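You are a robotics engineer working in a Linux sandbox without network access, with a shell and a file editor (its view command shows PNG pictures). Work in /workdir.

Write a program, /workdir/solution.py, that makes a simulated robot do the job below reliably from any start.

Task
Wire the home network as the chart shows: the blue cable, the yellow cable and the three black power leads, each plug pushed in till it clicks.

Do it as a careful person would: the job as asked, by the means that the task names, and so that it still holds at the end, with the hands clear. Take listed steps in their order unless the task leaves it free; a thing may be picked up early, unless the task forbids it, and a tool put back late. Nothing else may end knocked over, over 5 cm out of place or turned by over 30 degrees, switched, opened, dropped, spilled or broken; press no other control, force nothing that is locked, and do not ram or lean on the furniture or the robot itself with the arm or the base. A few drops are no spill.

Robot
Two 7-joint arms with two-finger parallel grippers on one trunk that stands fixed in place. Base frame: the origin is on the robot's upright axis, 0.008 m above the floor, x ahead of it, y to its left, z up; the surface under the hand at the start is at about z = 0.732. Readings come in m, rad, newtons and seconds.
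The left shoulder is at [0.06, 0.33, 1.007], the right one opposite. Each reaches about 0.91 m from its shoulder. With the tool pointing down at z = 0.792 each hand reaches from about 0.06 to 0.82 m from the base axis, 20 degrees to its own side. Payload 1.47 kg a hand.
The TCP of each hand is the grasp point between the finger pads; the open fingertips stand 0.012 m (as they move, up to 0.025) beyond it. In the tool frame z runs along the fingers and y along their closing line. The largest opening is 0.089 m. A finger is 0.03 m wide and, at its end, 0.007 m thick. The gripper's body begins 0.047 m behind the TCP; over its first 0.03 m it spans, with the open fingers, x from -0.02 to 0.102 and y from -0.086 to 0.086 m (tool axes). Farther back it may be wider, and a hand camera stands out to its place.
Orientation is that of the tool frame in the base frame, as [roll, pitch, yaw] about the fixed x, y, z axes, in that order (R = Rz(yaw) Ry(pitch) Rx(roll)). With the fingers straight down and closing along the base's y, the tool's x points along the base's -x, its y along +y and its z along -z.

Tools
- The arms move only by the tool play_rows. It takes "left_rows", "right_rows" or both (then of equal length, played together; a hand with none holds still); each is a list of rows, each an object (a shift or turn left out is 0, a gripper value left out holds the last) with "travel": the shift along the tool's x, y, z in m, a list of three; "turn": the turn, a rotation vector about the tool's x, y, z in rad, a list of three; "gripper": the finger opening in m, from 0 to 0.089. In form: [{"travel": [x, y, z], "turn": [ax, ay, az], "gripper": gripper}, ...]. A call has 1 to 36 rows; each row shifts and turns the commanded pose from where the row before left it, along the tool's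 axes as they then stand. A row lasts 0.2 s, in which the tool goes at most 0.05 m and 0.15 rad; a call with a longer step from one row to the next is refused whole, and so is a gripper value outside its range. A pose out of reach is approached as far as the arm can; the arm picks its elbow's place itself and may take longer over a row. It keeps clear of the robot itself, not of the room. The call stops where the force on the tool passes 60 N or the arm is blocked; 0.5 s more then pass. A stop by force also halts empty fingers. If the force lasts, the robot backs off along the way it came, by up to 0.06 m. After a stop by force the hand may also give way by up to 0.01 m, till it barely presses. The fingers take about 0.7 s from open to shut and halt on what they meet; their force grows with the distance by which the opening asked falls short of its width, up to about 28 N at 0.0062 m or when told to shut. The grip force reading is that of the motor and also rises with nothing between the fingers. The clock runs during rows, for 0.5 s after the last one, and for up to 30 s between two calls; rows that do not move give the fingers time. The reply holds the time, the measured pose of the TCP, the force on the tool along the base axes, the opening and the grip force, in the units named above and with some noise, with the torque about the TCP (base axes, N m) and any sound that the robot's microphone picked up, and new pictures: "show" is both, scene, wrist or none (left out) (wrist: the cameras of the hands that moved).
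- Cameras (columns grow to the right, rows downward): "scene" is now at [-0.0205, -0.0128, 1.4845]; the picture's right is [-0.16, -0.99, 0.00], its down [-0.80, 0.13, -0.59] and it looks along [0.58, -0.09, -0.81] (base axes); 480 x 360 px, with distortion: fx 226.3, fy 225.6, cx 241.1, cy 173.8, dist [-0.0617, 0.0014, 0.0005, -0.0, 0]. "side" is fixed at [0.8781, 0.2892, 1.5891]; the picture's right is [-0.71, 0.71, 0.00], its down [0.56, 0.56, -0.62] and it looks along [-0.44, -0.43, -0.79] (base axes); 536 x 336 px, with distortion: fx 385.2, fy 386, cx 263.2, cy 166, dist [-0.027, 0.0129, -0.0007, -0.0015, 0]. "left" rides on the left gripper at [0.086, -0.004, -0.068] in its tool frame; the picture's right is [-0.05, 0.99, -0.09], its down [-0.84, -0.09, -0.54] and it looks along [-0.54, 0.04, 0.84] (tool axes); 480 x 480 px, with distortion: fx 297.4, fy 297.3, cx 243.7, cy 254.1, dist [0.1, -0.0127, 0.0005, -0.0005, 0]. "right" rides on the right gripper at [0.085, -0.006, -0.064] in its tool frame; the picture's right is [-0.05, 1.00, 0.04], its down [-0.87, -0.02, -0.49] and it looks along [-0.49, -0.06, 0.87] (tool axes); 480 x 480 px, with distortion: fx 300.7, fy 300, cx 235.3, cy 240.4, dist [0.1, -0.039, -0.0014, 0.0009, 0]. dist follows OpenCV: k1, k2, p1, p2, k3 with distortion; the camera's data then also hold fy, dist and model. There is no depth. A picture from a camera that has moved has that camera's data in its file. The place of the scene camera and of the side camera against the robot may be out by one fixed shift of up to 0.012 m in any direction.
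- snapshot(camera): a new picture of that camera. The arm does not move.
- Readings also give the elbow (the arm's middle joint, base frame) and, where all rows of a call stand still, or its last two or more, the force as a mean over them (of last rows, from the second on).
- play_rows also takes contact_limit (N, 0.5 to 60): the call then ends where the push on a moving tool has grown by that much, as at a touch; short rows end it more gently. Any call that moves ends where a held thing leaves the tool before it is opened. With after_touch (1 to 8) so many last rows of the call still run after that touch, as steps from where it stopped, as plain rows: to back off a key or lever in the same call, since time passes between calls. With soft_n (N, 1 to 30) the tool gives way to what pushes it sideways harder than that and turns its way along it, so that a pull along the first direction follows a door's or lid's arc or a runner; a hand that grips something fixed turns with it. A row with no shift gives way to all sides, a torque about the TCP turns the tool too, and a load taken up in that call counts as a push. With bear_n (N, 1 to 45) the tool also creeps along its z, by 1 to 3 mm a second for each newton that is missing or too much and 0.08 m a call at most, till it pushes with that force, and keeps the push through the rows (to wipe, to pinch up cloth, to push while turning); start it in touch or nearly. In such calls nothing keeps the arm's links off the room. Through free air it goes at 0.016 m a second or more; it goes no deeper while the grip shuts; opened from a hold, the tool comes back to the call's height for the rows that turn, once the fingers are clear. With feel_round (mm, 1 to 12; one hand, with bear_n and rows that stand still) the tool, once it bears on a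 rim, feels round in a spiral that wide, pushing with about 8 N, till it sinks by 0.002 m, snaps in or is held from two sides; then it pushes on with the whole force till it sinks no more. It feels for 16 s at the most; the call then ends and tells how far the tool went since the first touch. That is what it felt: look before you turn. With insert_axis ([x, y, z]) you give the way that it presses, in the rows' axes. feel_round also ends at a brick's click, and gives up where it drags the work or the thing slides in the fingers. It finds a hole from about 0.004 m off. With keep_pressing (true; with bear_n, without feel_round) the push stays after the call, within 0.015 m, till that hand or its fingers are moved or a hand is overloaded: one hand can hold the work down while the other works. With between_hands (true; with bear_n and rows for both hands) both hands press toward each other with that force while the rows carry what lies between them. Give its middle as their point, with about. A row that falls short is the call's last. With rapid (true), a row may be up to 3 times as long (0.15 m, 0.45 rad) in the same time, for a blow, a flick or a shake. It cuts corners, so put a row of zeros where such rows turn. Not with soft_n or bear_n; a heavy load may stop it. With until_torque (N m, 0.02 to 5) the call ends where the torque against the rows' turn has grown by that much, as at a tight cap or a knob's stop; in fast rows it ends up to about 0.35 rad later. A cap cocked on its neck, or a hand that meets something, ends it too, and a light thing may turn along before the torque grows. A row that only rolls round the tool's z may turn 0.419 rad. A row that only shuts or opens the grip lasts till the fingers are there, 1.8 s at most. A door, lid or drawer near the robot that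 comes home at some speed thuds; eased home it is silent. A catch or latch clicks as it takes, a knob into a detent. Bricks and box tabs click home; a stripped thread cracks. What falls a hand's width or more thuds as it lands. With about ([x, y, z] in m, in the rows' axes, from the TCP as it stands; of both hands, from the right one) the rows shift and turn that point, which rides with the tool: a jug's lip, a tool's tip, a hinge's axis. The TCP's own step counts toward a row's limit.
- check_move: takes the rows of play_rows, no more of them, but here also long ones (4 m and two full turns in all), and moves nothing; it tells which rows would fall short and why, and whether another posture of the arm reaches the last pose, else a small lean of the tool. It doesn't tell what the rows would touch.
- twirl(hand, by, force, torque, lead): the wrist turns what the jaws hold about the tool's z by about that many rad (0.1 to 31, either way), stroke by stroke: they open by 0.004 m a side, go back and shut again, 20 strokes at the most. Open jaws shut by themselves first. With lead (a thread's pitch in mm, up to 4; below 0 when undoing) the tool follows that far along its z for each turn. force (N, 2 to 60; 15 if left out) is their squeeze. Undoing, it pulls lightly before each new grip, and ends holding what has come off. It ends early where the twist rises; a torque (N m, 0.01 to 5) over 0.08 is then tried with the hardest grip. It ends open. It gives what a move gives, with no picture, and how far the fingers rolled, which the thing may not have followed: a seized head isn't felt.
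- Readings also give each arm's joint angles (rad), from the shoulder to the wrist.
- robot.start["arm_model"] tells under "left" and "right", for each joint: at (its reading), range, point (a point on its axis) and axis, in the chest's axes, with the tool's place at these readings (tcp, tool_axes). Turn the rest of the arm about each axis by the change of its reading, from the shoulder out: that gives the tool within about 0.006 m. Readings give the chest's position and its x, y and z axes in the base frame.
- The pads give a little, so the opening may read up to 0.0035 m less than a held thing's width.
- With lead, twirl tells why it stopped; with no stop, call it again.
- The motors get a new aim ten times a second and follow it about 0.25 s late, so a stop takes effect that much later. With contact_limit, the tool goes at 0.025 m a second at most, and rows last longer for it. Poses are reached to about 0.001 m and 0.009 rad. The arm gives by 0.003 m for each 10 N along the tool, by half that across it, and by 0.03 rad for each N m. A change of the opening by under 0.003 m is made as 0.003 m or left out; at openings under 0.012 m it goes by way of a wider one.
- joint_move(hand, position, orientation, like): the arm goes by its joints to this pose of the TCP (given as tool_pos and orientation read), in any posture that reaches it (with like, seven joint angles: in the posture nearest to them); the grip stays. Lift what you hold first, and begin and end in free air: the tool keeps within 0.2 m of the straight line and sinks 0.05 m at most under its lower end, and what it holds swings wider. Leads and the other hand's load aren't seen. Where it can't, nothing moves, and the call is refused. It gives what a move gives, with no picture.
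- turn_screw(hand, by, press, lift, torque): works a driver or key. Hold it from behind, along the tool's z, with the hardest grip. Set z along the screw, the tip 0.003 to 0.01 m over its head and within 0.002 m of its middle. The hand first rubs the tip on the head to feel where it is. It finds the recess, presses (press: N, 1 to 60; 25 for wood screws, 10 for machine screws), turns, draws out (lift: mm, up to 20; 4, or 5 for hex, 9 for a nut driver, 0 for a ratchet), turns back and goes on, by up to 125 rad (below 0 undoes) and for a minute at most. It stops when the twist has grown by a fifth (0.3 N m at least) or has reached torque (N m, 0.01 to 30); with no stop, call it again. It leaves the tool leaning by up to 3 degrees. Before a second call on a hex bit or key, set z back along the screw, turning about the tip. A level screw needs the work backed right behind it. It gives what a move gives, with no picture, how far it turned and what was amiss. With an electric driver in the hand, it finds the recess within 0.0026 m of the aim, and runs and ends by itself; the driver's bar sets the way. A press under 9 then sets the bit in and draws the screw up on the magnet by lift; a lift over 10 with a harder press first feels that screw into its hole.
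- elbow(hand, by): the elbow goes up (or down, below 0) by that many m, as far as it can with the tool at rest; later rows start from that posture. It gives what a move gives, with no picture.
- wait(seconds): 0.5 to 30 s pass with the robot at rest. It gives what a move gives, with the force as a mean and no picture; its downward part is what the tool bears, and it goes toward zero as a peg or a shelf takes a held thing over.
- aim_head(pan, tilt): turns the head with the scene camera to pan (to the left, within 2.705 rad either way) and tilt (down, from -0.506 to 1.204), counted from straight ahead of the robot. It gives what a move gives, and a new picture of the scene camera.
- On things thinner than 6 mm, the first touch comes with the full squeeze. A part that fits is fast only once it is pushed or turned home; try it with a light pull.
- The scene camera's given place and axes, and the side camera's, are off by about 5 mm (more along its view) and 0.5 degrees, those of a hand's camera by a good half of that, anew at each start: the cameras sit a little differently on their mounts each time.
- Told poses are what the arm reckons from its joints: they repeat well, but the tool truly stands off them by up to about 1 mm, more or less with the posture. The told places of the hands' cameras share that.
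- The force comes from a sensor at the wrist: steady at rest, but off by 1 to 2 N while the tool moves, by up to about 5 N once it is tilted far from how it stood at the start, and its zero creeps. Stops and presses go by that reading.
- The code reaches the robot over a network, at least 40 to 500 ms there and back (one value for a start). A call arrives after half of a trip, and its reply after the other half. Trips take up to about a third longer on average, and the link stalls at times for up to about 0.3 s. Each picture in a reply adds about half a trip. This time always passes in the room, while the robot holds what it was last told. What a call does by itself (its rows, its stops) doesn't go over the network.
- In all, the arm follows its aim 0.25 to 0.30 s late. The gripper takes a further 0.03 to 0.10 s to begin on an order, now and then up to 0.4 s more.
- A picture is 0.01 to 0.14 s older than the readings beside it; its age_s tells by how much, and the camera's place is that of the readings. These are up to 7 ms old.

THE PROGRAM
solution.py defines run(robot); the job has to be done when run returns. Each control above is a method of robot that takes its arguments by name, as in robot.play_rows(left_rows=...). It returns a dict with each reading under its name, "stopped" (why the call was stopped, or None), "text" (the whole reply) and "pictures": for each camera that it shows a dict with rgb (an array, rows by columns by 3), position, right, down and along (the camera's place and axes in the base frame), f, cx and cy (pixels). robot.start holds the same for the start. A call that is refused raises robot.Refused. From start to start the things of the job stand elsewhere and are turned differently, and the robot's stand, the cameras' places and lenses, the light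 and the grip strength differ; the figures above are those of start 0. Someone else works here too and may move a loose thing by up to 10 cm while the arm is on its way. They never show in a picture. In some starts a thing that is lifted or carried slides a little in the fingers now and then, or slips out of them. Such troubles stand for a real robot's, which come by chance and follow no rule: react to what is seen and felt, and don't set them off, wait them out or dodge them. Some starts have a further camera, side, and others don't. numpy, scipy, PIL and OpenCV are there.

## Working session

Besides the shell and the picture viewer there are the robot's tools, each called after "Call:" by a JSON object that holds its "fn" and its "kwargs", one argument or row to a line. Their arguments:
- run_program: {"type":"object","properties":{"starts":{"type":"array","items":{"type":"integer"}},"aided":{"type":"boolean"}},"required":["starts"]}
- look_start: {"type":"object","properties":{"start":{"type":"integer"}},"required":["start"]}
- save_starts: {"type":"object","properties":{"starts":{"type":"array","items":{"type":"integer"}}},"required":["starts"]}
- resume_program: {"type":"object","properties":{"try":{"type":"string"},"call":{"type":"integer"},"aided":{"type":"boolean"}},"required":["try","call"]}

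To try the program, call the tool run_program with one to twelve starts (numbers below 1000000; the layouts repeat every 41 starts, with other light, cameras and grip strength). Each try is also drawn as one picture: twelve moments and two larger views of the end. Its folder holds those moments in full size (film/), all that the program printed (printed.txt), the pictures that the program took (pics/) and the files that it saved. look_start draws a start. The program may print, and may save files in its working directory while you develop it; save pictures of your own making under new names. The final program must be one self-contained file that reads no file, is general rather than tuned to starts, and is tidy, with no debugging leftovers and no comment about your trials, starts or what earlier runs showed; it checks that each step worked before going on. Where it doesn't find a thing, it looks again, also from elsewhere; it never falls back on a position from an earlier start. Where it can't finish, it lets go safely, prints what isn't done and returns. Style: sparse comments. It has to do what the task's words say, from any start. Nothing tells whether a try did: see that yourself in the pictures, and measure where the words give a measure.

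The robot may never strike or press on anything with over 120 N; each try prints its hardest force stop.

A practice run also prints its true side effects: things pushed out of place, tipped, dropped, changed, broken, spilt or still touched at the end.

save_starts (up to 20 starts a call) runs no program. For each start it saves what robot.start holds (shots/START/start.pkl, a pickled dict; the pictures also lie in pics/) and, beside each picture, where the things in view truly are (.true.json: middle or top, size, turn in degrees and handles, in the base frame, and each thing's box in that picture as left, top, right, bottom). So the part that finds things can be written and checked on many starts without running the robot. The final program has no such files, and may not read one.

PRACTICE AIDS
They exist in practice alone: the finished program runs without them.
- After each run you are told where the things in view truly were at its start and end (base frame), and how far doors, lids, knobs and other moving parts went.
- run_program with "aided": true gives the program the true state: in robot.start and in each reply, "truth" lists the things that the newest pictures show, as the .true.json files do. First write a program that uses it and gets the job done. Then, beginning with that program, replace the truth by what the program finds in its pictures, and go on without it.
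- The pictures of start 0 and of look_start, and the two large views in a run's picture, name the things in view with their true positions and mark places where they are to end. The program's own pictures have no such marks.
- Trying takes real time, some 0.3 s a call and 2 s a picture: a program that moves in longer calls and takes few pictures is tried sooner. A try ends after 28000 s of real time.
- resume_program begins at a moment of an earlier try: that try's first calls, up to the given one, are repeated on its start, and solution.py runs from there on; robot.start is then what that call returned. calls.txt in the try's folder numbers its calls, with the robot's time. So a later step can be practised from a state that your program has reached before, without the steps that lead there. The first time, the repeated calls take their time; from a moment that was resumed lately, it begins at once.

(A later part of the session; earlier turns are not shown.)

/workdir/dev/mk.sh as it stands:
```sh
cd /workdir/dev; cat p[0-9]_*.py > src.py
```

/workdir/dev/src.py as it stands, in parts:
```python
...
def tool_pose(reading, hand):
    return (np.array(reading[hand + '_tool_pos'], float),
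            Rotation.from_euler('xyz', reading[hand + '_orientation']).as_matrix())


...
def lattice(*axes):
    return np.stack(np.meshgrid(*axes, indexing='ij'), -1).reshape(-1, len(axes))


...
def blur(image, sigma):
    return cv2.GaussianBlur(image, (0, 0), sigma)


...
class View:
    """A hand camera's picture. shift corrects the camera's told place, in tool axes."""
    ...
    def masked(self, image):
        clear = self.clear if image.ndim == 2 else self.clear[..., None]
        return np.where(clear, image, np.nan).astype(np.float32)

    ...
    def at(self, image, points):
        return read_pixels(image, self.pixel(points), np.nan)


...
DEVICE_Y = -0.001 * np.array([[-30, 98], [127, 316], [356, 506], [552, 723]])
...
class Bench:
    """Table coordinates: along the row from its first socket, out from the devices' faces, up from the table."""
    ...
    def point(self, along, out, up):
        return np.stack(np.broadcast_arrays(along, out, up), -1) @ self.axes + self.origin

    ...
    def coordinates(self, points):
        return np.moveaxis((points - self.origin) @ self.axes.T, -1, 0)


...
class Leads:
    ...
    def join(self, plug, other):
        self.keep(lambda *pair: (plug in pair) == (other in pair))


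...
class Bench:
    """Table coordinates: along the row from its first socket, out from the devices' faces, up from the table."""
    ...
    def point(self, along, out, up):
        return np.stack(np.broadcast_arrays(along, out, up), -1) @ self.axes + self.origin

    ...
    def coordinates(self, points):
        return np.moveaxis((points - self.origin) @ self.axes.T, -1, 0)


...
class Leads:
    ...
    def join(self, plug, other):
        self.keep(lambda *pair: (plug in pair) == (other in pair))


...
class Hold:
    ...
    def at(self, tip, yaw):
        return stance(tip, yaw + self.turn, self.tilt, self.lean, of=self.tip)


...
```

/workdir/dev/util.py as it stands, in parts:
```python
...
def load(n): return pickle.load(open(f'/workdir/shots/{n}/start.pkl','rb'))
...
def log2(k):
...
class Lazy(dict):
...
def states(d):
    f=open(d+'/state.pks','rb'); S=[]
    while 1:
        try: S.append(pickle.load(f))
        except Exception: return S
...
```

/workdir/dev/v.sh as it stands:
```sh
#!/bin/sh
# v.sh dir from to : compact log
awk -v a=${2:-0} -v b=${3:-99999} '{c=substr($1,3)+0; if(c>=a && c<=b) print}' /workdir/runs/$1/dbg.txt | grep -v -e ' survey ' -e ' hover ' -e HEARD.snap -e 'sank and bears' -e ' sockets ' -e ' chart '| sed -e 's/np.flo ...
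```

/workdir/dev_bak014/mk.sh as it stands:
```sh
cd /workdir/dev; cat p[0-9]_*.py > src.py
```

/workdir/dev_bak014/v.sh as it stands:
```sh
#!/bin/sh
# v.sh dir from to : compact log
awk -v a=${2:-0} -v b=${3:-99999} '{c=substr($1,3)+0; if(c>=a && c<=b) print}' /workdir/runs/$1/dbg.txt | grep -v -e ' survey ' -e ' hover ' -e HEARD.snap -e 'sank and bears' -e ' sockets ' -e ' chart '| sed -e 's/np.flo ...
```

```bash
cd /workdir/dev; head -20 ../runs/016_start16/dbg.txt | cut -c1-330; cat sv.py util.py pic.py; python3 pic.py 016_start16 10l 10r 11l 11r
```

```text
[c1 t5 r3] JOINT_MOVE
[c2 t9 r6] JOINT_MOVE
[c3 t11 r10] row [0.545 0.362 0.786 0.023] 0.5894
[c9 t28 r33] sockets [1.    1.    1.    1.    1.    1.    1.    1.    1.    1.    0.962 1.    1.   ] [-0.757 -0.343 -0.138  0.043  0.527  1.41   0.138 -0.058 -0.026  0.187 -0.789 -0.085 -0.108] [ 0.048 -0.252  0.048 -0.252 -0.327  0.123  0.823  0.448  0.223  0.373 -0.577 -0.302 -0.377] [60.15  90.977 43.875 44.15  45.775 92.823 
[c11 t34 r42] chart [('yellow', 1, 2), ('black', 8, 9), ('black', 5, 7), ('black', 0, 6), ('blue', 4, 10)]
[c12 t37 r47] chart [('yellow', 1, 2), ('black', 8, 9), ('black', 5, 7), ('black', 0, 6), ('blue', 4, 10)]
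[c17 t52 r62] MIX ['a0(38,270,7,96 m0.88)', 'a2(72,148,7,115 m0.82)']
[c17 t52 r62] MIX ['a0(38,270,7,96 m0.88)', 'a4(56,82,7,134 m0.84)']
[c17 t52 r62] MIX [None, 'a3(606,19,7,-94 m0.42)']
[c17 t52 r62] MIX [None, None]
[c17 t52 r62] MIX ['a2(72,148,7,115 m0.82)', 'a4(56,82,7,134 m0.84)']
[c17 t52 r62] MIX ['a3(606,19,7,-94 m0.42)', None]
[c17 t52 r62] survey black [0.88 0.84 0.82 0.42 0.31 0.3 ] ['a0(38,270,7,96 m0.88)', None, 'a2(72,148,7,115 m0.82)', 'a3(606,19,7,-94 m0.42)', 'a4(56,82,7,134 m0.84)', None]
[c17 t52 r63] survey yellow [0.84 0.74] ['l6(32,149,7,55 m0.74)', 'l7(453,211,7,-83 m0.84)']
[c17 t52 r64] survey blue [0.95 0.81 0.33] ['u8(-41,212,7,70 m0.95)', 'u9(535,199,7,-117 m0.81)']
[c20 t59 r68] touch left [np.float64(0.7409)] 0.7395 [0.1, 0.0, 0.6]
[c26 t74 r78] touch right [np.float64(0.7409), np.float64(0.7408)] 0.7395 [0.6, -0.3, 0.5]
[c28 t78 r80] SHIFT right a3(606,19,5,-94 m0.42) socket 6 tries 0 unsure
[c31 t84 r86] inspect: none
[c36 t98 r99] MIX [None, None]
# sv.py run c1 c2 ... : rectified mosaics of the surveys ending at or before these calls
import sys; from util import *; from src import *
d='/workdir/runs/'+sys.argv[1]; L=log2(d); S=[]
f=open(d+'/state.pks','rb')
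while 1:
    try: S.append(pickle.load(f))
    except Exception: break
b=Bench(S[0][1],S[0][2]); shift=S[0][5]; ims=[]
def mosaic(views,px=0.001):
    g=b.point(np.arange(-0.17,0.85,px)[None],np.arange(-0.05,0.36,px)[:,None],0.004); tot=0; W=0
    for v in views:
        im=v.at(v.masked(v.rgb),g); w=np.isfinite(im[...,0])/np.linalg.norm(g-v.eye,axis=2)**40
        tot=tot+np.nan_to_num(im)*w[...,None]; W=W+w
    return np.clip(tot/np.maximum(W,1e-9)[...,None],0,255).astype(np.uint8)
for c in map(int,sys.argv[2:]):
    idx=[i for i in range(c+1) if 'survey' in L[i][0] and L[i][2]['pictures']]
    k=len(idx)-1
    while k and idx[k]-idx[k-1]<4 and idx[-1]-idx[k-1]<8: k-=1
    views=[View(L[i][2],h,shift[h]) for i in idx[k:] for h in L[i][2]['pictures']]
    ims.append(lab(mosaic(views,0.0014),idx[-1]))
save('a',tile(ims,2))
import pickle, json, numpy as np, cv2, glob, os
def load(n): return pickle.load(open(f'/workdir/shots/{n}/start.pkl','rb'))
def truth(n):
    out={}
    for f in glob.glob(f'/workdir/shots/{n}/pics/*.true.json'):
        for t in json.load(open(f))['things']:
            out[(t['name'],tuple(t['centre']))]=t
    return list(out.values())
def save(name,rgb,s=1):
    if s!=1: rgb=cv2.resize(rgb,None,fx=s,fy=s,interpolation=cv2.INTER_CUBIC)
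    if rgb.ndim==2: rgb=np.dstack([rgb]*3)
    cv2.imwrite('/workdir/v/'+name+'.png',np.ascontiguousarray(rgb[...,::-1]))
def tile(ims,n):
    h=max(i.shape[0] for i in ims); w=max(i.shape[1] for i in ims)
    r=(len(ims)+n-1)//n
    o=np.zeros((r*h,n*w,3),np.uint8)
    for k,i in enumerate(ims):
        if i.ndim==2: i=np.dstack([i]*3)
        o[k//n*h:k//n*h+i.shape[0],k%n*w:k%n*w+i.shape[1]]=i
    return o
def lab(im,t):
    im=np.ascontiguousarray(im.copy()); cv2.putText(im,str(t),(3,15),0,.5,(255,255,0),1); return im
def rundir(k): return sorted(glob.glob('/workdir/runs/%03d_*'%k))[0]
def log(k): return pickle.load(open(rundir(k)+'/log.pkl','rb'))
def pics(k): return [(t,c,p) for t,n,r in log(k) for c,p in (r.get('pictures') or {}).items()]
class Cam:
    def __init__(s,p):
        s.rgb=p['rgb']; s.o=np.array(p['position'],float)
        R=np.array([p['right'],p['down'],p['along']],float); u,_,vt=np.linalg.svd(R); s.R=u@vt
        s.K=np.array([[p['f'],0,p['cx']],[0,p.get('fy',p['f']),p['cy']],[0,0,1.]]); s.d=np.array(p.get('dist',[0]*5),float)
    def px(s,P):
        c=(np.asarray(P,float)-s.o)@s.R.T
        z=np.maximum(c[...,2],1e-3); x=c[...,0]/z; y=c[...,1]/z; r=np.minimum(x*x+y*y,2.2)
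        k1,k2,p1,p2,k3=s.d; g=1+r*(k1+r*(k2+r*k3))
        u=x*g+2*p1*x*y+p2*(r+2*x*x); v=y*g+p1*(r+2*y*y)+2*p2*x*y
        return np.stack([s.K[0,0]*u+s.K[0,2],s.K[1,1]*v+s.K[1,2]],-1)
    def ray(s,uv):
        n=cv2.undistortPoints(np.array(uv,float).reshape(-1,1,2),s.K,s.d).reshape(-1,2)
        d=np.c_[n,np.ones(len(n))]@s.R; d/=np.linalg.norm(d,axis=1)[:,None]
        return d.reshape(np.shape(uv)[:-1]+(3,))
    def sample(s,P,img=None):
        m=s.px(P).astype(np.float32)
        return cv2.remap(s.rgb if img is None else img,m[...,0],m[...,1],cv2.INTER_CUBIC)
def tri(obs):
    A=np.zeros((3,3)); b=np.zeros(3)
    for c,uv in obs:
        d=c.ray(uv); M=np.eye(3)-np.outer(d,d); A+=M; b+=M@c.o
    P=np.linalg.solve(A,b)
    return P,[np.round(c.px(P)-uv,1) for c,uv in obs]
def grid(o,u,v,us,vs): return np.asarray(o)+np.asarray(us)[None,:,None]*np.asarray(u)+np.asarray(vs)[:,None,None]*np.asarray(v)
from scipy.spatial.transform import Rotation as Rot
def pose(r,h): return np.array(r[h+'_tool_pos']),Rot.from_euler('xyz',r[h+'_orientation']).as_matrix()
STARTS=[n for n in range(41) if n!=8]
def log2(k):
    d=rundir(k) if isinstance(k,int) else k
    f=open(d+'/log.pks','rb');out=[]
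    while 1:
        try: e=pickle.load(f)
        except Exception: return out
        for c,p in e[2]['pictures'].items(): e[2]['pictures'][c]=Lazy(p)
        if out:
            for k_,v in out[-1][2].items():
                if k_.startswith(('left_','right_')): e[2].setdefault(k_,v)
        out.append(e)
class Lazy(dict):
    def __getitem__(s,k):
        v=dict.__getitem__(s,k)
        return cv2.imdecode(v,1)[...,::-1 if s.get('jpg') else 1] if k=='rgb' else v
def states(d):
    f=open(d+'/state.pks','rb'); S=[]
    while 1:
        try: S.append(pickle.load(f))
        except Exception: return S
D10=[1,3,5,6,19,24,32,40]
def data10(n):
    from src import View
    d='/workdir/runs/010_start%d'%n; L=log2(d); row,S,tz,shift,T=pickle.load(open(d+'/meta.pkl','rb'))
    T.sort(key=lambda t:-t['centre'][1]); V=lambda i,h:View(L[i][2],h,shift[h])
    survey=[V(i,h) for h in ('left','right') for i in (8,7)]
    close=[[V(9+3*(k%5)+j,'left' if k<5 else 'right') for j in range(3)] for k in range(10)]
    return row,tz,T,V(6,'left'),survey,close,L
def surveys(d):
    """(state, bench, views) for each step of a run"""
    from src import View,Bench,paint
    L=log2(d)
    for st in states(d):
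        idx=[i for i in range(st[0]+1) if 'survey' in L[i][0] and L[i][2]['pictures']]
        k=len(idx)-1
        while k and idx[k]-idx[k-1]<4 and idx[-1]-idx[k-1]<8: k-=1
        b=Bench(st[1],st[2])
        yield st,b,(lambda st=st,b=b,ii=idx[k:]:[paint(View(L[i][2],h,st[5][h]),b) for i in ii for h in L[i][2]['pictures']])
# pic.py RUN call[l|r] ... : whole wrist pictures
import sys; from util import *
L=log2('/workdir/runs/'+sys.argv[1]); ims=[]
for a in sys.argv[2:]:
    h={'l':'left','r':'right'}[a[-1]]; c=int(a[:-1])
    while h not in L[c][2]['pictures']: c+=1
    ims.append(lab(L[c][2]['pictures'][h]['rgb'],'%d %s'%(c,h)))
save('a',tile(ims,min(3,len(ims))),0.8)
```

View /workdir/v/a.png

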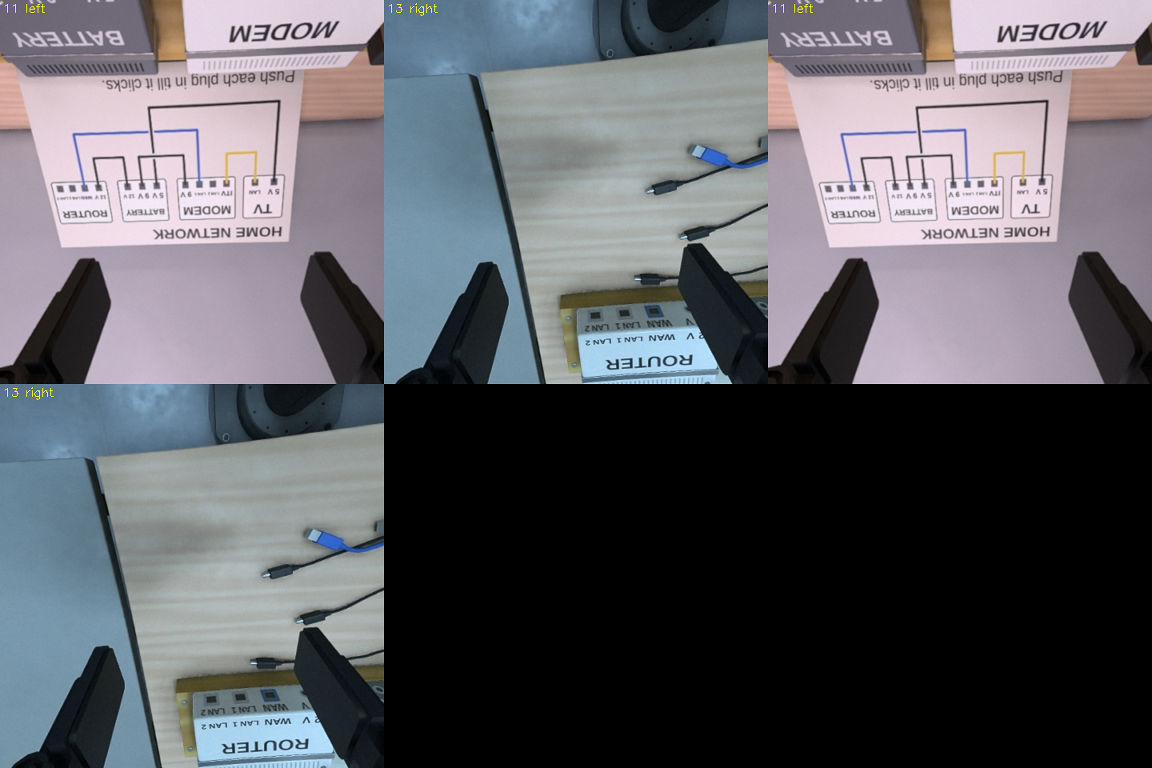

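```bash
cd /workdir/dev; sh mk.sh; cat > x20.py <<'E'
import sys; from util import *; from src import *
import itertools as it
def first(d,n):
    f=open(d+'/log.pks','rb');out=[]
    while len(out)<n:
        try: e=pickle.load(f)
        except Exception: break
        for c,p in e[2]['pictures'].items(): e[2]['pictures'][c]=Lazy(p)
        if out:
            for k_,v in out[-1][2].items():
                if k_.startswith(('left_','right_')): e[2].setdefault(k_,v)
        out.append(e)
    return out
if __name__=='__main__':
  done=set()
  for d in sorted(glob.glob('/workdir/runs/01[1-9]_*'))[::-1]:
    n=int(d.split('start')[1])
    if n in done or not os.path.exists(d+'/state.pks'): continue
    done.add(n); st=states(d)[0]; L=first(d,st[0]+1); b=Bench(st[1],st[2]); o='%2d'%n
    for h,dev in (('left',1),('right',3)):
        W=[];T=[];P={'black':[],'blue':[],'yellow':[]};F=[]
        for e in L:
            if h in e[2]['pictures'] and ('measure' in e[0] or 'survey' in e[0]):
                v=View(e[2],h,st[5][h]); im=v.masked(blur(v.rgb,.8)+3)
                if 'measure' in e[0]:
                    W.append(v.at(im,b.point(*lattice(np.linspace(-DEVICE_Y[dev][0]+.01,-DEVICE_Y[dev][1]-.01,20),[-.01,-.02,-.03,-.04],[.071]).T)))
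                else:
                    T.append(v.at(im,b.point(*lattice(np.arange(-0.08, 0.78, 0.01), np.arange(0.02, 0.29, 0.01), [0]).T)))
                    for t in e[2].get('truth',[]):
                        for c in P:
                            if 'plug' in t['name'] and c in t['name']: P[c].append(v.at(im,np.array([t['centre']])))
        def w(x):
            r,g,bl=np.nanmedian(np.concatenate(x),0); return '%5.2f'%((r-bl)/(r+bl+6))
        def g(x):
            r,g,bl=np.nanmedian(np.concatenate(x),0); return '%3d'%g
        o+=' | W%s %s T%s %s K%s %s B%s Y%s'%(w(W),g(W),w(T),g(T),w(P['black']),g(P['black']),w(P['blue']),w(P['yellow']))
    print(o)
E
python3 x20.py 2>&1 | grep -v Warn
```

```text
 7 | W-0.00 164 T 0.16 148 K-0.00  40 B-0.45 Y 0.59 | W 0.01 196 T 0.17 166 K 0.01  56 B-0.39 Y 0.53
 5 | W 0.06 187 T 0.17 170 K 0.07  46 B-0.43 Y 0.61 | W 0.02 197 T 0.11 151 K 0.01  52 B-0.40 Y 0.55
40 | W 0.06 180 T 0.22 104 K 0.06  35 B-0.36 Y 0.61 | W 0.04 145 T 0.18 102 K 0.02  35 B-0.36 Y 0.52
22 | W 0.02 171 T 0.18 111 K 0.01  35 B-0.47 Y 0.63 | W-0.01 189 T 0.15 142 K-0.04  57 B-0.41 Y 0.58
21 | W-0.04 220 T 0.14 153 K-0.05  51 B-0.48 Y 0.64 | W 0.04 234 T 0.22 163 K 0.04  65 B-0.42 Y 0.70
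20 | W 0.05 137 T 0.20 121 K 0.06  29 B-0.44 Y 0.75 | W 0.03 170 T 0.16 133 K 0.04  44 B-0.42 Y 0.56
 2 | W 0.03 185 T 0.15 137 K 0.03  36 B-0.40 Y 0.52 | W 0.05 181 T 0.17 155 K 0.04  50 B-0.38 Y 0.57
19 | W 0.02 127 T 0.25 113 K 0.03  31 B-0.45 Y 0.66 | W 0.10 153 T 0.32 128 K 0.10  44 B-0.33 Y 0.66
16 | W 0.01 205 T 0.14 144 K-0.01  50 B-0.43 Y 0.48 | W-0.16 212 T-0.01 167 K-0.16  57 B-0.57 Y 0.35
15 | W 0.00 173 T 0.13 103 K-0.01  30 B-0.50 Y 0.52 | W 0.00 195 T 0.14 121 K-0.02  45 B-0.49 Y 0.60
11 | W 0.03 176 T 0.25 121 K 0.02  33 B-0.49 Y 0.59 | W 0.03 226 T 0.25 151 K 0.04  56 B-0.47 Y 0.53
 0 | W 0.01 165 T 0.16 137 K-0.01  42 B-0.47 Y 0.57 | W 0.03 159 T 0.17 130 K 0.02  41 B-0.38 Y 0.55
 9 | W 0.08 193 T 0.23 142 K 0.06  34 B-0.40 Y 0.56 | W 0.03 187 T 0.18 174 K 0.03  46 B-0.32 Y 0.50
37 | W 0.04 188 T 0.13 137 K 0.05  42 B-0.38 Y 0.59 | W-0.04 212 T 0.07 143 K-0.04  51 B-0.45 Y 0.53
29 | W 0.01 159 T 0.13 142 K 0.01  45 B-0.45 Y 0.60 | W-0.00 226 T 0.13 187 K-0.00  72 B-0.44 Y 0.63
26 | W 0.00 147 T 0.11 126 K 0.03  32 B-0.46 Y 0.55 | W 0.02 146 T 0.13 127 K 0.04  42 B-0.45 Y 0.55
25 | W 0.02 198 T 0.15 136 K 0.02  37 B-0.47 Y 0.55 | W-0.01 191 T 0.14 136 K-0.01  45 B-0.50 Y 0.59
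18 | W 0.03 157 T 0.24 121 K 0.02  41 B-0.45 Y 0.59 | W 0.02 165 T 0.22 125 K 0.01  44 B-0.42 Y 0.54
12 | W 0.04 139 T 0.19  84 K 0.01  27 B-0.41 Y 0.56 | W 0.02 136 T 0.15 103 K 0.02  36 B-0.37 Y 0.47
10 | W-0.02 146 T 0.17 140 K-0.03  37 B-0.49 Y 0.61 | W-0.00 213 T 0.17 177 K-0.02  60 B-0.41 Y 0.57
32 | W 0.04 128 T 0.22 112 K 0.04  43 B-0.50 Y 0.66 | W 0.05 155 T 0.22 110 K 0.04  38 B-0.40 Y 0.59
 3 | W 0.02 193 T 0.19 127 K 0.01  37 B-0.50 Y 0.54 | W 0.03 170 T 0.18 144 K 0.02  49 B-0.37 Y 0.46
14 | W-0.01 246 T 0.13 143 K-0.01  46 B-0.42 Y 0.57 | W 0.01 249 T 0.14 153 K-0.00  55 B-0.41 Y 0.55
13 | W 0.04 168 T 0.17 147 K 0.03  40 B-0.52 Y 0.67 | W 0.06 200 T 0.19 170 K 0.06  65 B-0.39 Y 0.63
 1 | W-0.00 189 T 0.13 135 K-0.00  45 B-0.50 Y 0.48 | W-0.02 166 T 0.11 112 K-0.01  38 B-0.38 Y 0.43
 6 | W 0.05 176 T 0.17 134 K 0.06  44 B-0.39 Y 0.46 | W 0.06 160 T 0.18 130 K 0.05  48 B-0.30 Y 0.44
Traceback (most recent call last):
  File "/workdir/dev/x20.py", line 19, in <module>
    done.add(n); st=states(d)[0]; L=first(d,st[0]+1); b=Bench(st[1],st[2]); o='%2d'%n
                    ~~~~~~~~~^^^
IndexError: list index out of range
```

```bash
cd /workdir/dev; for s in 40 19 2; do echo == $s; ./w.sh 016_start$s | sed 's/ JOINT_MOVE//g' | cut -c1-220 | head -50; done; grep -A30 CRASH ../runs/016_start19/dbg.txt | grep Error
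```

```text
== 40
 MIX MIX MIX MIX MIX MIX
c28 F r a1(467,135,6,-62)->6 g1/.011 p14:6.6 p28:11.0 OK
c47 F l a4(43,57,7,80)->5 g1/.000 PAIRS1 p14:5.6 p28:8.7 OK
c72 S r a5(620,27,7,-73)->7 g0/.001 END lay(645,100,-81 c0.00)
c90 F l a2(8,177,7,83)->8 g1/.000 p14:4.4 p28:8.9 OK
c110 F l a0(-71,209,7,95)->0 g1/.000 p14:4.8 p28:8.5 OK
c130 F l l6(28,272,7,136)->1 g1/.039 p14:-0.1 F:5.3 p28:15.9 <thud, thud, > lay(-15,240,103 c0.00)
c160 S r a3(552,301,7,-118)->9 ERR -1.9 2.5 1.0 0 t90 g0/.000 lay(570,250,-113 c0.00)
c179 F l l6(-26,247,7,106)->1 g1/.023 p14:1.2 F:2.7 p28:4.8 p46:16.3 lay(-30,200,100 c0.00) <thud, thud> haul
c208 F l l6(-29,199,10,105)!->1 NONE haul
c217 F r l7(381,299,7,-99)!->2 NONE haul
c226 F r l7(381,299,7,-99)!->2 NONE
c235 F r a5(644,99,7,-73)->7 g1/.000 p14:6.0 p28:9.7 OK
c256 F r a3(572,249,7,-99)->9 g1/.000 p14:4.2 p28:8.9 OK haul
c277 F r u9(709,192,7,-99)!->10 NONE haul
c286 F r u9(709,192,7,-99)!->10 NONE haul
c295 F l u8(126,294,7,110)!->4 NONE haul
c303 F l u8(126,294,7,110)!->4 NONE haul
c311 F l l6(-29,199,10,105)!->1 NONE haul
c319 F r l7(381,299,7,-99)!->2 NONE haul
c328 F r u9(709,192,7,-99)!->10 NONE haul
c337 F l u8(126,294,7,110)!->4 NONE haul
c345 F l l6(-29,199,10,105)!->1 NONE haul
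c353 F l l6(-29,199,10,105)!->1 NONE haul
c361 F r l7(381,299,7,-99)!->2 NONE haul
c370 F r u9(709,192,7,-99)!->10 NONE haul
c379 F l u8(126,294,7,110)!->4 NONE haul
c387 F l l6(-29,199,10,105)!->1 NONE haul
c395 F r l7(381,299,7,-99)!->2 NONE haul
c404 F r l7(381,299,7,-99)!->2 NONE haul
c413 F r u9(709,192,7,-99)!->10 NONE haul
c422 F r u9(709,192,7,-99)!->10 NONE haul
c431 F l u8(126,294,7,110)!->4 NONE haul
c439 F l u8(126,294,7,110)!->4 NONE
== 19
 MIX MIX MIX MIX MIX MIX
c28 S r l7(394,162,5,-100)->2 g0/.000 lay(390,220,-107 c0.00)
c45 F r a5(506,51,7,-85)->6 g1/.000 p14:2.9 p28:7.4 OK
c65 F r a2(163,47,7,71)->8 g1/.045 short0.0040 spare-0.0001 p14:4.7 p28:9.4 OK
c86 F l a4(108,211,7,131)->5 g1/.013 p14:3.4 p28:8.5 OK
c106 F l l6(-32,148,7,75)->1 g1/.000 p14:6.2 p28:11.6 OK
c126 F l a0(-60,95,7,105)->0 g1/.004 p14:2.9 p28:8.0 OK
c146 F r l7(420,183,7,-123)->2 g1/.098 p14:2.6 p28:7.9 OK MIX
c166 F r a1(485,164,7,-66)->7 g1/.065 PAIRS1 p14:2.8 p28:8.1 OK
c188 F r a3(624,157,7,-81)->9 g1/.000 p14:3.5 p28:8.1 OK
c208 F r u9(730,289,7,-70)->10 UNREACHABLE CRASH
c216 F r u9(729,288,7,-70)->10 UNREACHABLE CRASH
c224 F r u9(730,289,7,-70)->10 UNREACHABLE CRASH
== 2
 MIX MIX MIX MIX MIX MIX
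c28 F r u9(610,188,6,-66)->10 g0/.000 short0.0005 spare-0.0010 END lay(600,140,-63 c0.00)
c45 F r u9(601,137,7,-63)->10 g0/.000 short0.0004 spare-0.0010 END lay(615,180,-60 c0.00)
c63 F r u9(620,183,7,-63)->10 g1/.000 p14:11.3 OK
c83 F l l6(49,297,7,94)->1 ERR -1.9 -2.5 0.3 0 t90 g0/.000 short0.0004 spare-0.0010 END lay(30,210,99 c0.00)
c100 F l l6(29,208,7,94)->1 g0/.000 short0.0012 spare-0.0290
c115 F l l6(42,209,7,90)->1 g0/.000 short0.0008 spare-0.0010 END lay(-15,140,92 c0.00)
c133 F l l6(-15,141,7,86)!->1 ERR 2.5 -2.7 -0.7 64 t90 g1/.000 short0.0011 spare-0.0018 lay(-15,220,89 c0.00)
c151 F l l6(-15,219,7,94)!->1 ERR 3.5 -3.0 -1.7 90 t92 CRASH
c159 F l l6(-15,218,7,94)!->1 ERR 3.6 -2.7 -1.7 91 t92 CRASH
c167 F l l6(-15,218,7,94)!->1 ERR 3.7 -2.8 -1.7 90 t92 CRASH
ValueError: The truth value of an array with more than one element is ambiguous. Use a.any() or a.all()
ValueError: The truth value of an array with more than one element is ambiguous. Use a.any() or a.all()
ValueError: The truth value of an array with more than one element is ambiguous. Use a.any() or a.all()
```

```bash
cd /workdir/dev; sh v.sh 016_start40 126 207 | cut -c1-250; python3 sv.py 016_start40 27 129 159 207
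```

```text
[c130 t330] FETCH left l6(28,272,7,136 m0.77) socket 1 tries 1 
[c134 t337] inspect l6(28,271,10,135 m0.88 e -1.7 -0.5 -0.3 0 t71) raw 10.7 [-0.42 0.06]
[c134 t337] grasp [2.279 0.04 0.1 ] cost -0.26 ready 1 blocked 0.039 width 0.015
[c138 t348] pick short 0.0009 spare 0.0002 [ 0.4 -0.1 0.3] 27.5
[c140 t362] before l6(60,33,43,0 m0.88 e -2.0 -0.5 -1.0 0 t98)
[c142 t365] push 14 depth -0.1 [ 0.342 -2.578 -0.919 -12.171 -2.255] 0.0148
[c145 t385] FEEL depth 5.3 [ 1.442 -0.878 -10.252 -14.254 -68.852] 0.0152
[c147 t391] push 28 depth 15.9 [ -1.058 -2.378 1.66 -15.096 -0.311] 0.0156
[c150 t406] HEARD thud, thud, thud
[c150 t406] lay down -0.015 0.24 1.8117 crowd 0.0004
[c160 t432] SHIFT right a3(552,301,7,-118 m0.79) socket 9 tries 0 
[c164 t440] inspect a3(550,302,6,-115 m0.91 ERR -1.9 2.5 1.0 0 t90) raw 4.2 [-0.03 -0.03]
[c164 t440] grasp [-2.103 0.4 0. ] cost 0.02 ready 0 blocked 0.000 width 0.012
[c168 t450] pick short 0.0009 spare 0.0000 [ 2. -0.2 -0.4] 27.6
[c169 t452] lay down 0.57 0.25 -1.9883 crowd 0.0
[c179 t479] FETCH left l6(-26,247,7,106 m0.93) socket 1 tries 2 
[c182 t485] inspect l6(-26,247,10,105 m0.88 e -1.3 -0.2 0.2 0 t72) raw 10.2 [-0.375 0.06 ]
[c182 t485] grasp [ 1.751 -0.2 0. ] cost -0.59 ready 1 blocked 0.023 width 0.015
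[c186 t495] pick short 0.0010 spare -0.0002 [ 0.3 -0.2 0.1] 28.0
[c188 t509] before l6(61,34,42,0 m0.88 e -2.3 -0.3 0.9 0 t106)
[c190 t512] push 14 depth 1.2 [ -0.285 -3.062 -0.072 -28.01 1.576] 0.0148
[c193 t532] FEEL depth 2.7 [ 0.815 -3.562 -12.348 -15.007 -6.509] 0.0152
[c194 t535] push 28 depth 4.8 [ 0.415 -3.262 -9.791 -38.009 -3.559] 0.0148
[c195 t542] push 46 depth 16.3 [ -0.985 -7.362 -7.148 -76.01 1.585] 0.0148
[c198 t557] lay down -0.03 0.2 1.7483 crowd 0.0
[c204 t573] HEARD thud, thud
```

View /workdir/v/a.png

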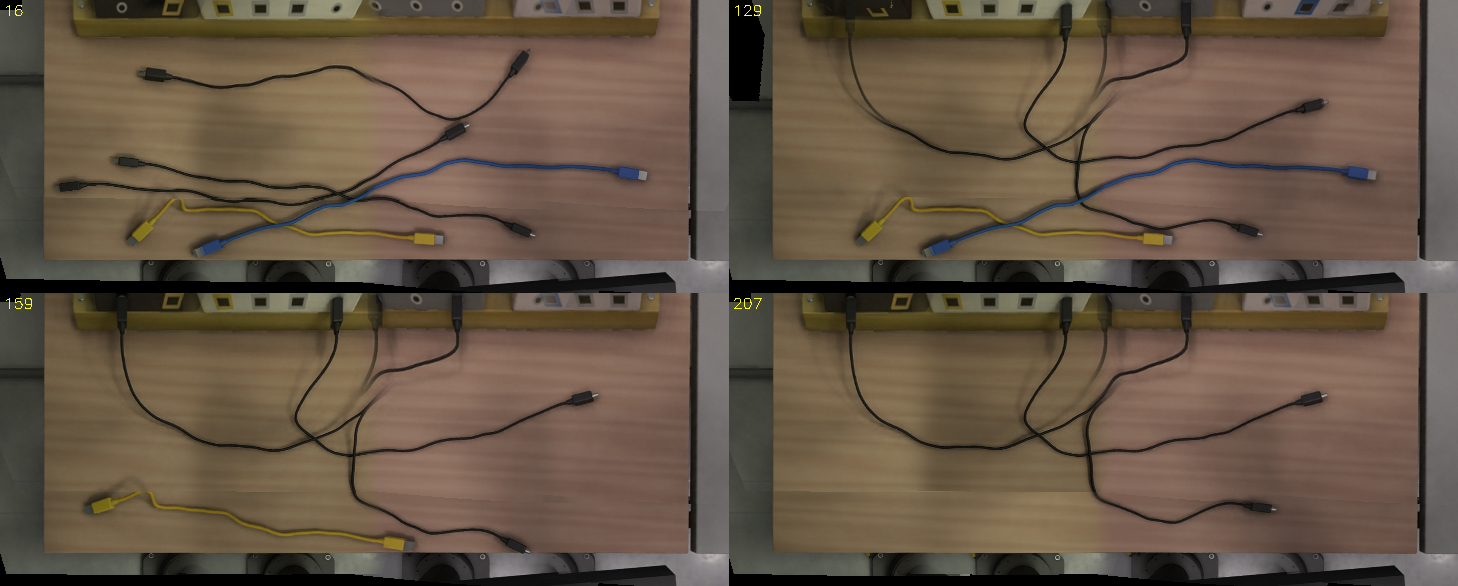

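```bash
cd /workdir/dev; cat > x21.py <<'E'
# x21.py RUN c0 c1 colour hand: true plug in tool frame
import sys; from util import *; from src import *
d='/workdir/runs/'+sys.argv[1]; L=log2(d); col,h=sys.argv[4:6]; st=states(d)[0]; b=Bench(st[1],st[2])
np.set_printoptions(precision=1,suppress=True)
for c in range(int(sys.argv[2]),int(sys.argv[3])+1):
    r=L[c][2]; p,R=tool_pose(r,h); T=[t for t in r.get('truth',[]) if 'plug' in t['name'] and col in t['name']]
    o='%d %s'%(c,L[c][0][-28:])
    if T:
        t=min(T,key=lambda t:np.linalg.norm(t['centre']-p)); o+=' in tool %s at %s tilt %.0f hand tilt %.1f'%((t['centre']-p)@R*1000,b.coordinates(np.array(t['centre']))*1000,t['tilt'],np.degrees(np.arcsin(-R[2,0])))
    print(o,r[h+'_contact_force'],r[h+'_ft_torque'],r[h+'_grip_width'])
E
python3 x21.py 016_start40 182 196 yellow left;  python3 x21.py 016_start40 134 148 yellow left; ls ../runs | tr '\n' ' '; df -h /workdir | tail -1
```

```text
182 ch/inspect/look_closely/look in tool [ 66.3   3.9 122.8] at [-28.7 248.1  10.1] tilt 72 hand tilt -12.6 [-0.1, -0.4, 0.2] [0.04, -0.03, -0.02] 0.0888
183 fetch/pick/reach_round in tool [-7.9 -0.2 58.8] at [-28.7 248.1  10.1] tilt 72 hand tilt -11.5 [0.5, -0.1, 0.1] [0.0, 0.04, -0.01] 0.026
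184 tch/pick/reach_round/guarded in tool [-6.7  0.7 31.7] at [-28.7 248.1  10.1] tilt 72 hand tilt -11.5 [0.2, 0.0, 0.2] [-0.01, 0.01, 0.0] 0.026
185 tch/pick/reach_round/guarded in tool [-8.7 -0.5 17. ] at [-28.7 248.1  10.1] tilt 72 hand tilt -11.5 [0.3, 0.0, 0.1] [-0.01, 0.03, 0.0] 0.026
186 _logged_step/fetch/pick/grip in tool [-8.9  0.6 16.1] at [-28.6 249.1  11.1] tilt 72 hand tilt -11.5 [0.3, -0.2, 0.1] [0.02, 0.03, 0.0] 0.0148
187 fetch/pick/guarded in tool [-8.6  0.1 16.4] at [-34.6 249.6  38.1] tilt 72 hand tilt -11.4 [0.1, -0.2, -0.5] [0.0, 0.0, 0.0] 0.0148
188 insert/carry/guarded in tool [-9.7  0.3 19. ] at [61.4 30.3 42.1] tilt 106 hand tilt 10.2 [0.6, -0.3, 0.2] [0.01, 0.03, 0.02] 0.0152
189 _logged_step/insert/guarded in tool [-9.7  0.  18.9] at [60.  25.4 42.1] tilt 105 hand tilt 9.7 [0.1, -0.1, -0.3] [-0.02, 0.02, 0.01] 0.0152
190 insert/push/guarded in tool [-9.9  0.5 19.7] at [59.6 20.4 38.1] tilt 103 hand tilt 8.4 [-0.1, -0.1, -0.3] [-0.05, 0.06, 0.04] 0.0148
191 _logged_step/insert in tool [-9.1 -0.4 19.1] at [60.1 26.4 38.1] tilt 102 hand tilt 8.5 [0.5, -0.3, 0.0] [0.01, 0.03, 0.02] 0.0148
192 _logged_step/insert/guarded in tool [-9.3  0.1 19.4] at [60.  25.4 41.1] tilt 104 hand tilt 10.1 [0.4, -0.4, 0.0] [0.04, 0.04, 0.02] 0.0148
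193 _logged_step/insert/feel in tool [-8.6 -0.4 19.1] at [59.6 20.4 38.1] tilt 103 hand tilt 9.1 [-3.1, -5.4, -7.3] [0.04, 0.35, -0.16] 0.0152
194 insert/push/guarded in tool [-7.6 -0.3 18. ] at [59.5 19.4 39.1] tilt 102 hand tilt 7.8 [0.5, -0.5, -0.2] [0.04, 0.1, 0.01] 0.0148
195 insert/push/guarded in tool [ 3.4 -0.1 12.4] at [59.5 19.4 39.1] tilt 103 hand tilt 5.6 [-33.1, 4.7, 7.4] [0.22, 0.46, 0.25] 0.0148
196 _logged_step/insert in tool [ 3.3  0.2 13.2] at [58.7 22.5 41.1] tilt 100 hand tilt 7.6 [-0.5, 0.0, -3.2] [-0.02, 0.16, 0.01] 0.0148
134 ch/inspect/look_closely/look in tool [ 68.6   1.8 122.3] at [ 26.8 274.3  11.1] tilt 71 hand tilt -12.6 [0.2, -0.3, 0.2] [0.03, 0.01, 0.0] 0.0888
135 fetch/pick/reach_round in tool [-9.8 -0.  61.1] at [ 26.8 274.3  11.1] tilt 71 hand tilt 2.1 [0.3, -0.2, 0.1] [0.02, 0.03, 0.0] 0.0256
136 tch/pick/reach_round/guarded in tool [-9.9  0.  33.1] at [ 26.8 274.3  11.1] tilt 71 hand tilt 2.2 [0.4, -0.1, 0.1] [0.0, 0.04, 0.01] 0.0256
137 tch/pick/reach_round/guarded in tool [-9.8 -0.6 19. ] at [ 26.8 274.3  11.1] tilt 71 hand tilt 2.6 [0.3, -0.1, 0.3] [0.01, 0.03, 0.0] 0.0256
138 _logged_step/fetch/pick/grip in tool [-10.5   0.3  19.2] at [ 26.9 275.3  11.1] tilt 72 hand tilt 2.6 [0.4, -0.1, 0.3] [-0.02, 0.06, 0.0] 0.0152
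139 fetch/pick/guarded in tool [-10.5  -0.   18.9] at [ 24.7 272.5  39.1] tilt 72 hand tilt 2.6 [0.3, -0.4, -0.1] [0.04, 0.03, -0.01] 0.0152
140 insert/carry/guarded in tool [-10.2   0.6  19.9] at [60.4 30.4 44.1] tilt 98 hand tilt 26.7 [0.6, -0.3, -0.1] [0.0, 0.06, 0.04] 0.0152
141 _logged_step/insert/guarded in tool [-10.2  -0.   19.2] at [60.  25.4 44.1] tilt 98 hand tilt 26.2 [0.2, -0.3, -0.3] [0.01, 0.01, 0.04] 0.0152
142 insert/push/guarded in tool [-9.3 -0.1 19.5] at [59.8 23.4 41.1] tilt 95 hand tilt 25.8 [0.6, -0.5, -2.8] [0.0, 0.14, 0.02] 0.0148
143 _logged_step/insert in tool [-9.3 -0.2 19.6] at [60.1 26.4 44.1] tilt 94 hand tilt 26.0 [0.5, -0.3, -0.3] [0.0, 0.04, 0.03] 0.0148
144 _logged_step/insert/guarded in tool [-9.5 -0.4 19.4] at [60.1 26.4 43.1] tilt 94 hand tilt 26.5 [0.0, -0.6, -0.3] [0.04, -0.02, 0.05] 0.0148
145 _logged_step/insert/feel in tool [-8.7 -0.2 19.9] at [59.4 18.4 42.1] tilt 93 hand tilt 25.8 [-9.9, 0.6, -0.8] [-0.06, 0.25, 0.0] 0.0152
146 insert/feel/guarded in tool [-9.1  0.1 19. ] at [59.4 18.4 43.1] tilt 92 hand tilt 26.5 [-9.8, 0.9, 0.3] [-0.34, 0.33, -0.06] 0.0156
147 insert/push/guarded in tool [-0.1  0.4 13.1] at [59.4 18.4 43.1] tilt 91 hand tilt 25.6 [-29.6, 2.0, 5.6] [-0.15, 0.39, 0.0] 0.0156
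148 _logged_step/insert in tool [-0.7  0.4 13.4] at [59.4 18.4 43.1] tilt 90 hand tilt 27.1 [12.1, -2.3, -13.6] [-0.16, 0.23, -0.02] 0.0156
004_start0 005_start0 006_start19 006_start25 006_start26 006_start4 007_start10 007_start26 007_start4 008_start12 008_start26 008_start3 009_start12 009_start13 009_start14 009_start25 009_start26 009_start37 010_start1 010_start19 010_start24 010_start3 010_start32 010_start40 010_start5 010_start6 011_start0 011_start17 011_start2 011_start34 011_start35 011_start4 012_start0 012_start1 012_start10 012_start14 012_start25 012_start3 012_start34 012_start6 013_start0 013_start10 013_start14 013_start25 013_start3 013_start6 014_start0 014_start1 014_start13 014_start14 014_start19 014_start2 014_start25 014_start26 014_start3 014_start32 014_start40 014_start9 015_start0 015_start10 015_start12 015_start18 015_start19 015_start2 015_start25 015_start26 015_start29 015_start37 015_start40 015_start9 016_start0 016_start11 016_start15 016_start16 016_start19 016_start2 016_start20 016_start21 016_start22 016_start40 016_start5 016_start7 /dev/vda        252G  8.1G   74G  10% /
```

```bash
cd /workdir/dev; for r in 014_start40 015_start40 014_start19 015_start19 014_start32; do echo == $r; ./w.sh $r | sed 's/ JOINT_MOVE//g' | grep -E ' [lu][6-9]\(' | cut -c1-200 | head -14; done
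```

```text
== 014_start40
c123 F l l6(28,271,7,136)->1 g1/.013 p14:11.2 OK
c141 F r l7(334,286,7,-111)->2 g1/.001 p14:12.1 OK
c178 F r u9(698,185,7,-84)!->10 ERR -2.6 0.2 -0.7 69 t90 g1/.000 short0.0005 spare-0.0022 lay(690,240,-5 c0.00) SHORT SNAG SHORT SNAG SHORT
c215 F r u9(786,289,7,-81)->10 SHORT g1/.000 SHORT
c227 F r u9(786,290,7,-77)->10 SHORT g1/.000 SHORT
c239 F r u9(786,289,7,-77)->10 SHORT g1/.000 tow0.0476/1.0476 SHORT
c251 F r u9(786,290,7,-81)->10 SHORT g1/.000 SHORT
c263 F l u8(214,208,7,65)->4 g1/.000 p14:11.5 OK haul pinch0.004 haul pinch0.004 haul pinch0.004 haul pinch0.004
== 015_start40
c130 F l l6(28,272,7,136)->1 g1/.014 p14:7.2 p28:12.4 OK
c150 F r l7(335,286,7,-111)->2 ERR -3.1 0.8 0.4 0 t90 g1/.009 p14:8.9 p28:12.1 OK
c190 F r u9(700,184,7,-88)!->10 ERR -2.3 -0.7 -0.6 70 t90 g1/.003 MOVED shortinf spare-1.0000
c202 F r u9(700,184,7,-88)!->10 ERR -2.4 -0.6 -0.6 71 t90 g1/.000 short0.0010 spare-0.0018 lay(705,140,-92 c0.00)
c220 F r u9(714,138,7,-88)!->10 ERR -2.4 -0.7 -0.6 66 t90 g1/.000 SHORT shortinf spare-1.0000
c232 F r u9(714,138,7,-88)!->10 ERR -2.5 -0.8 -0.6 67 t90 g1/.003 SHORT shortinf spare-1.0000
c265 F l u8(112,168,7,95)!->4 ERR 0.3 3.1 -0.6 -72 t90 g1/.183 tow0.0634/0.2248 pinch0.0044
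c285 F l u8(188,211,7,76)->4 g1/.000 p14:10.7 OK
c304 F r u9(746,132,7,-77)->10 g1/.000 SHORT shortinf spare-1.0000
c316 F r u9(746,132,7,-77)->10 g1/.000 SHORT shortinf spare-1.0000
c328 F r u9(746,132,7,-77)->10 g1/.000 tow0.0476/0.0476 pinch0.0044
c349 F r u9(733,213,7,-77)->10 g1/.000 short0.0004 spare-0.0410
c364 F r u9(748,217,7,-96)->10 g1/.000 short0.0002 spare-0.0130
c379 F r u9(748,217,7,-96)->10 g1/.000 short0.0013 spare-0.0130
== 014_start19
c26 S r l7(394,162,6,-100)->2 ERR -3.0 0.6 -0.3 0 t90 g0/.000 lay(390,220,-107 c0.00)
c102 F l l6(-30,150,7,75)->1 g1/.000 p14:6.9 p28:12.1 OK
c140 F r l7(424,177,7,-111)->2 g1/.088 p14:-1.3 F:3.0 p28:3.0 p46:9.4 OK
c206 F r u9(731,288,7,-70)->10 g1/.022 SHORT
c216 F r u9(730,287,7,-70)->10 g1/.019 SHORT
c226 F r u9(730,287,7,-70)->10 g1/.018 tow0.0476/1.0476 SHORT
c236 F r u9(730,287,7,-70)->10 g1/.014 SHORT
c246 F r u9(730,287,7,-70)->10 g1/.002 SHORT
c256 F l u8(135,262,7,90)->4 g1/.000 p14:8.6 p28:12.9 OK
c275 F r u9(698,297,7,-85)->10 SHORT g1/.000 SHORT
c287 F r u9(698,298,7,-85)->10 g1/.000 SHORT
c297 F r u9(698,297,7,-85)->10 SHORT g1/.000 tow0.127/0.127 SHORT SHORT SHORT
c314 F r u9(698,298,7,-85)->10 SHORT SHORT g1/.005 SHORT
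c326 F r u9(698,297,7,-85)->10 SHORT SHORT g1/.000 SHORT
== 015_start19
c28 S r l7(394,161,6,-104)->2 ERR -2.9 0.7 -0.4 0 t90 g0/.000 lay(390,220,-108 c0.00)
c108 F l l6(-37,148,7,68)->1 g1/.000 p14:6.2 p28:11.8 OK
c148 F r l7(422,173,7,-108)->2 g1/.060 p14:-0.3 F:4.0 p28:4.0 p46:4.0 F:4.3 p28:4.3 p46:4.8 F:4.0 p28:4.6 p46:4.9 lay(195,80,0 c0.00) haul
c188 F l l7(194,78,7,0)!->2 NONE
c241 F r u9(730,289,7,-70)->10 g1/.000 SHORT shortinf spare-1.0000
c254 F r u9(730,288,7,-70)->10 g0/.000 lay(735,240,-67 c0.00)
c273 F r u9(733,239,7,-63)->10 g1/.032 p14:-1.6 F:9.8 OK
c296 S r l7(230,54,7,94)!->2 ERR 5.3 0.4 -5.6 137 t56 g0/.025 short0.0012 spare0.0025 lay(180,220,71 c0.00)
c314 F l u8(141,262,7,86)->4 g1/.001 p14:9.0 p28:12.9 OK
c334 F l l7(214,249,7,75)->2 g1/.000 short0.0015 spare0.0039
c349 F l l7(214,250,7,75)->2 g1/.000 short0.0003 spare0.0039
c364 F l l7(214,249,7,75)->2 g1/.007 tow0.0469/0.0491 pinch0.0043
c386 F l l7(267,237,7,105)->2 g1/.003 short0.0004 spare0.0031
c401 F r l7(266,236,7,105)->2 g1/.007 short0.0034 spare-0.0018 lay(210,210,102 c0.00)
== 014_start32
c177 S l u8(-44,182,7,61)->4 g0/.000 lay(-30,240,53 c0.00)
c194 F l l6(-41,93,7,64)->1 g1/.000 p14:5.2 p28:15.4 p46:18.7 lay(60,80,-5 c0.00)
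c219 F l l6(8,98,7,46)->1 g1/.000 p14:7.5 p28:16.3 OK
c257 F r l7(391,238,7,-88)->2 g1/.167 tow0.079/0.079 pinch0.0043
c279 F r l7(396,169,7,-85)->2 g1/.097 p14:-0.8 F:5.1 p28:14.1 p46:22.2 lay(150,80,-4 c0.00)
c306 F r l7(236,138,7,-36)->2 g1/.009 p14:-2.8 F:10.5 OK
c389 F r u9(544,251,7,-85)->10 g1/.004 p14:0.6 F:12.5 OK
c410 F l u8(126,259,7,94)->4 g1/.001 p14:7.8 p28:14.8 STOP:n row 19 (left hand): the force on the to p46:18.5 lay(225,80,-4 c0.00)
c434 F l u8(203,98,7,34)->4 g1/.000 p14:-0.1 F:12.1 OK
```

```bash
cd /workdir/dev; for d in ../runs/01[456]_*; do r=$(basename $d); echo -n "$r: "; ./w.sh $r | grep -E 'p14' | python3 -c "
import sys,re
o=[]
for l in sys.stdin:
    m=re.search(r' ([alu])\d\(.*>(\d+) ',l); s=re.findall(r'(p14|p28|p46|F):|(OK)',l)
    o.append(m.group(1)+':'+''.join({'p14':'1','p28':'2','p46':'4','F':'F','OK':'!'}[a or b] for a,b in s))
print(' '.join(sorted(o)))"; done
```

```text
014_start0: a:12! a:12! a:12! a:12! a:12! a:12! l:124! l:1F2! u:12! u:12!
014_start1: a:1! a:12! a:12! a:12! a:12! a:12! l:12! l:124! u:12! u:1F24!
014_start13: a:1! a:1! a:1! a:1! a:1! a:1! l:12! l:1F! u:1F! u:1F!
014_start14: a:1! a:12! a:12! a:12! a:12! a:1FF2! l:1! l:1! u:1! u:1!
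014_start19: a:12! a:12! a:12! a:12! a:1F2! a:1F2! l:12! l:1F24! u:12!
014_start2: a:1! a:1! a:1! a:1! a:1! a:1F!
014_start25: a:12! a:12! a:12! a:12! a:12! a:12! l:12! l:12! u:12! u:1F2!
014_start26: a:1! a:1! a:1! a:1! a:1! a:1! a:1! l:1! l:1! u:1! u:1!
014_start3: a:1! a:1! a:1! a:1! a:1! a:1! l:1! l:12! u:1! u:1!
014_start32: a:1! a:1! a:12! a:12! a:12! a:12! a:124 l:12! l:124 l:1F! l:1F24 u:124 u:1F! u:1F!
014_start40: a:12! a:12! a:12! a:12! a:12! a:12! l:1! l:1! u:1!
014_start9: a:1! a:1! a:1! a:1! a:1! a:1! a:124 l:1! l:1! u:1! u:1F!
015_start0: a:14 a:14 a:14 a:14 a:14 a:1F4 l:14 l:1F4 u:14 u:14 u:14 u:14
015_start10: a:1! a:1! a:1! a:1! a:1! a:12! l:1! l:124! u:1! u:12!
015_start12: a:12! a:12! a:12! a:12! a:12! a:12! l:12! l:1F! u:1! u:12!
015_start18: a:12! a:12! a:12! a:12! a:1F2! a:1F2! l:1F2! l:1F24! u:1F24! u:1F24!
015_start19: a:12! a:12! a:12! a:12! a:1F2! a:1F2! l:12! l:1F24F24F24 u:12! u:1F!
015_start2: a:1! a:1! a:1! a:1! a:1! a:1!
015_start25: a:12! a:12! a:12! a:12! a:12! a:12! l:12! l:12! u:1244 u:1F! u:1F2!
015_start26: a:1! a:1! a:1! a:1! a:1! a:1! l:1F! l:1FF! u:1! u:1F!
015_start29: a:1! a:1! a:1! a:1! a:1! a:12! l:1! l:1F! u:1! u:1F!
015_start37: a:12! a:12! a:12! a:12! a:12! a:1F2! l:1! l:124! u:12! u:12!
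015_start40: a:12! a:12! a:12! a:12! a:12! a:12! l:12! l:12! u:1!
015_start9: a:1! a:1! a:1! a:1! a:1! a:1! l:1! l:1! u:12! u:12!
016_start0: a:12! a:124F2 a:124F24F2 a:124FF2 a:124FFF a:124FFF a:1F
016_start11: a:1! a:1! a:1! a:1! a:12! a:1F! l:1! l:1F! u:1! u:1!
016_start15: a:12! a:12! a:12! a:12! a:12! a:1F2! l:12! l:12! u:12! u:12!
016_start16: l:12!
016_start19: a:12! a:12! a:12! a:12! a:12! a:12! l:12! l:12!
016_start2: u:1!
016_start20: a:1! a:12! a:12! a:12! a:12! a:12! l:1! l:12! u:1! u:1!
016_start21: a:1! a:1! a:1! a:1! a:1! a:1! l:1! l:1F! u:1! u:1F!
016_start22: a:1! a:12! a:12! a:12! a:12! a:12! l:12! l:1F2! u:12! u:1F!
016_start40: a:12! a:12! a:12! a:12! a:12! a:12! l:1F2 l:1F24
016_start5: a:1! a:12! a:12! a:12! a:12! a:1F2! l:1! l:12! u:1! u:12!
016_start7: a:1! a:1! a:1! a:1! a:12! a:12! a:1FFF l:124! l:1F! u:1! u:124!
```

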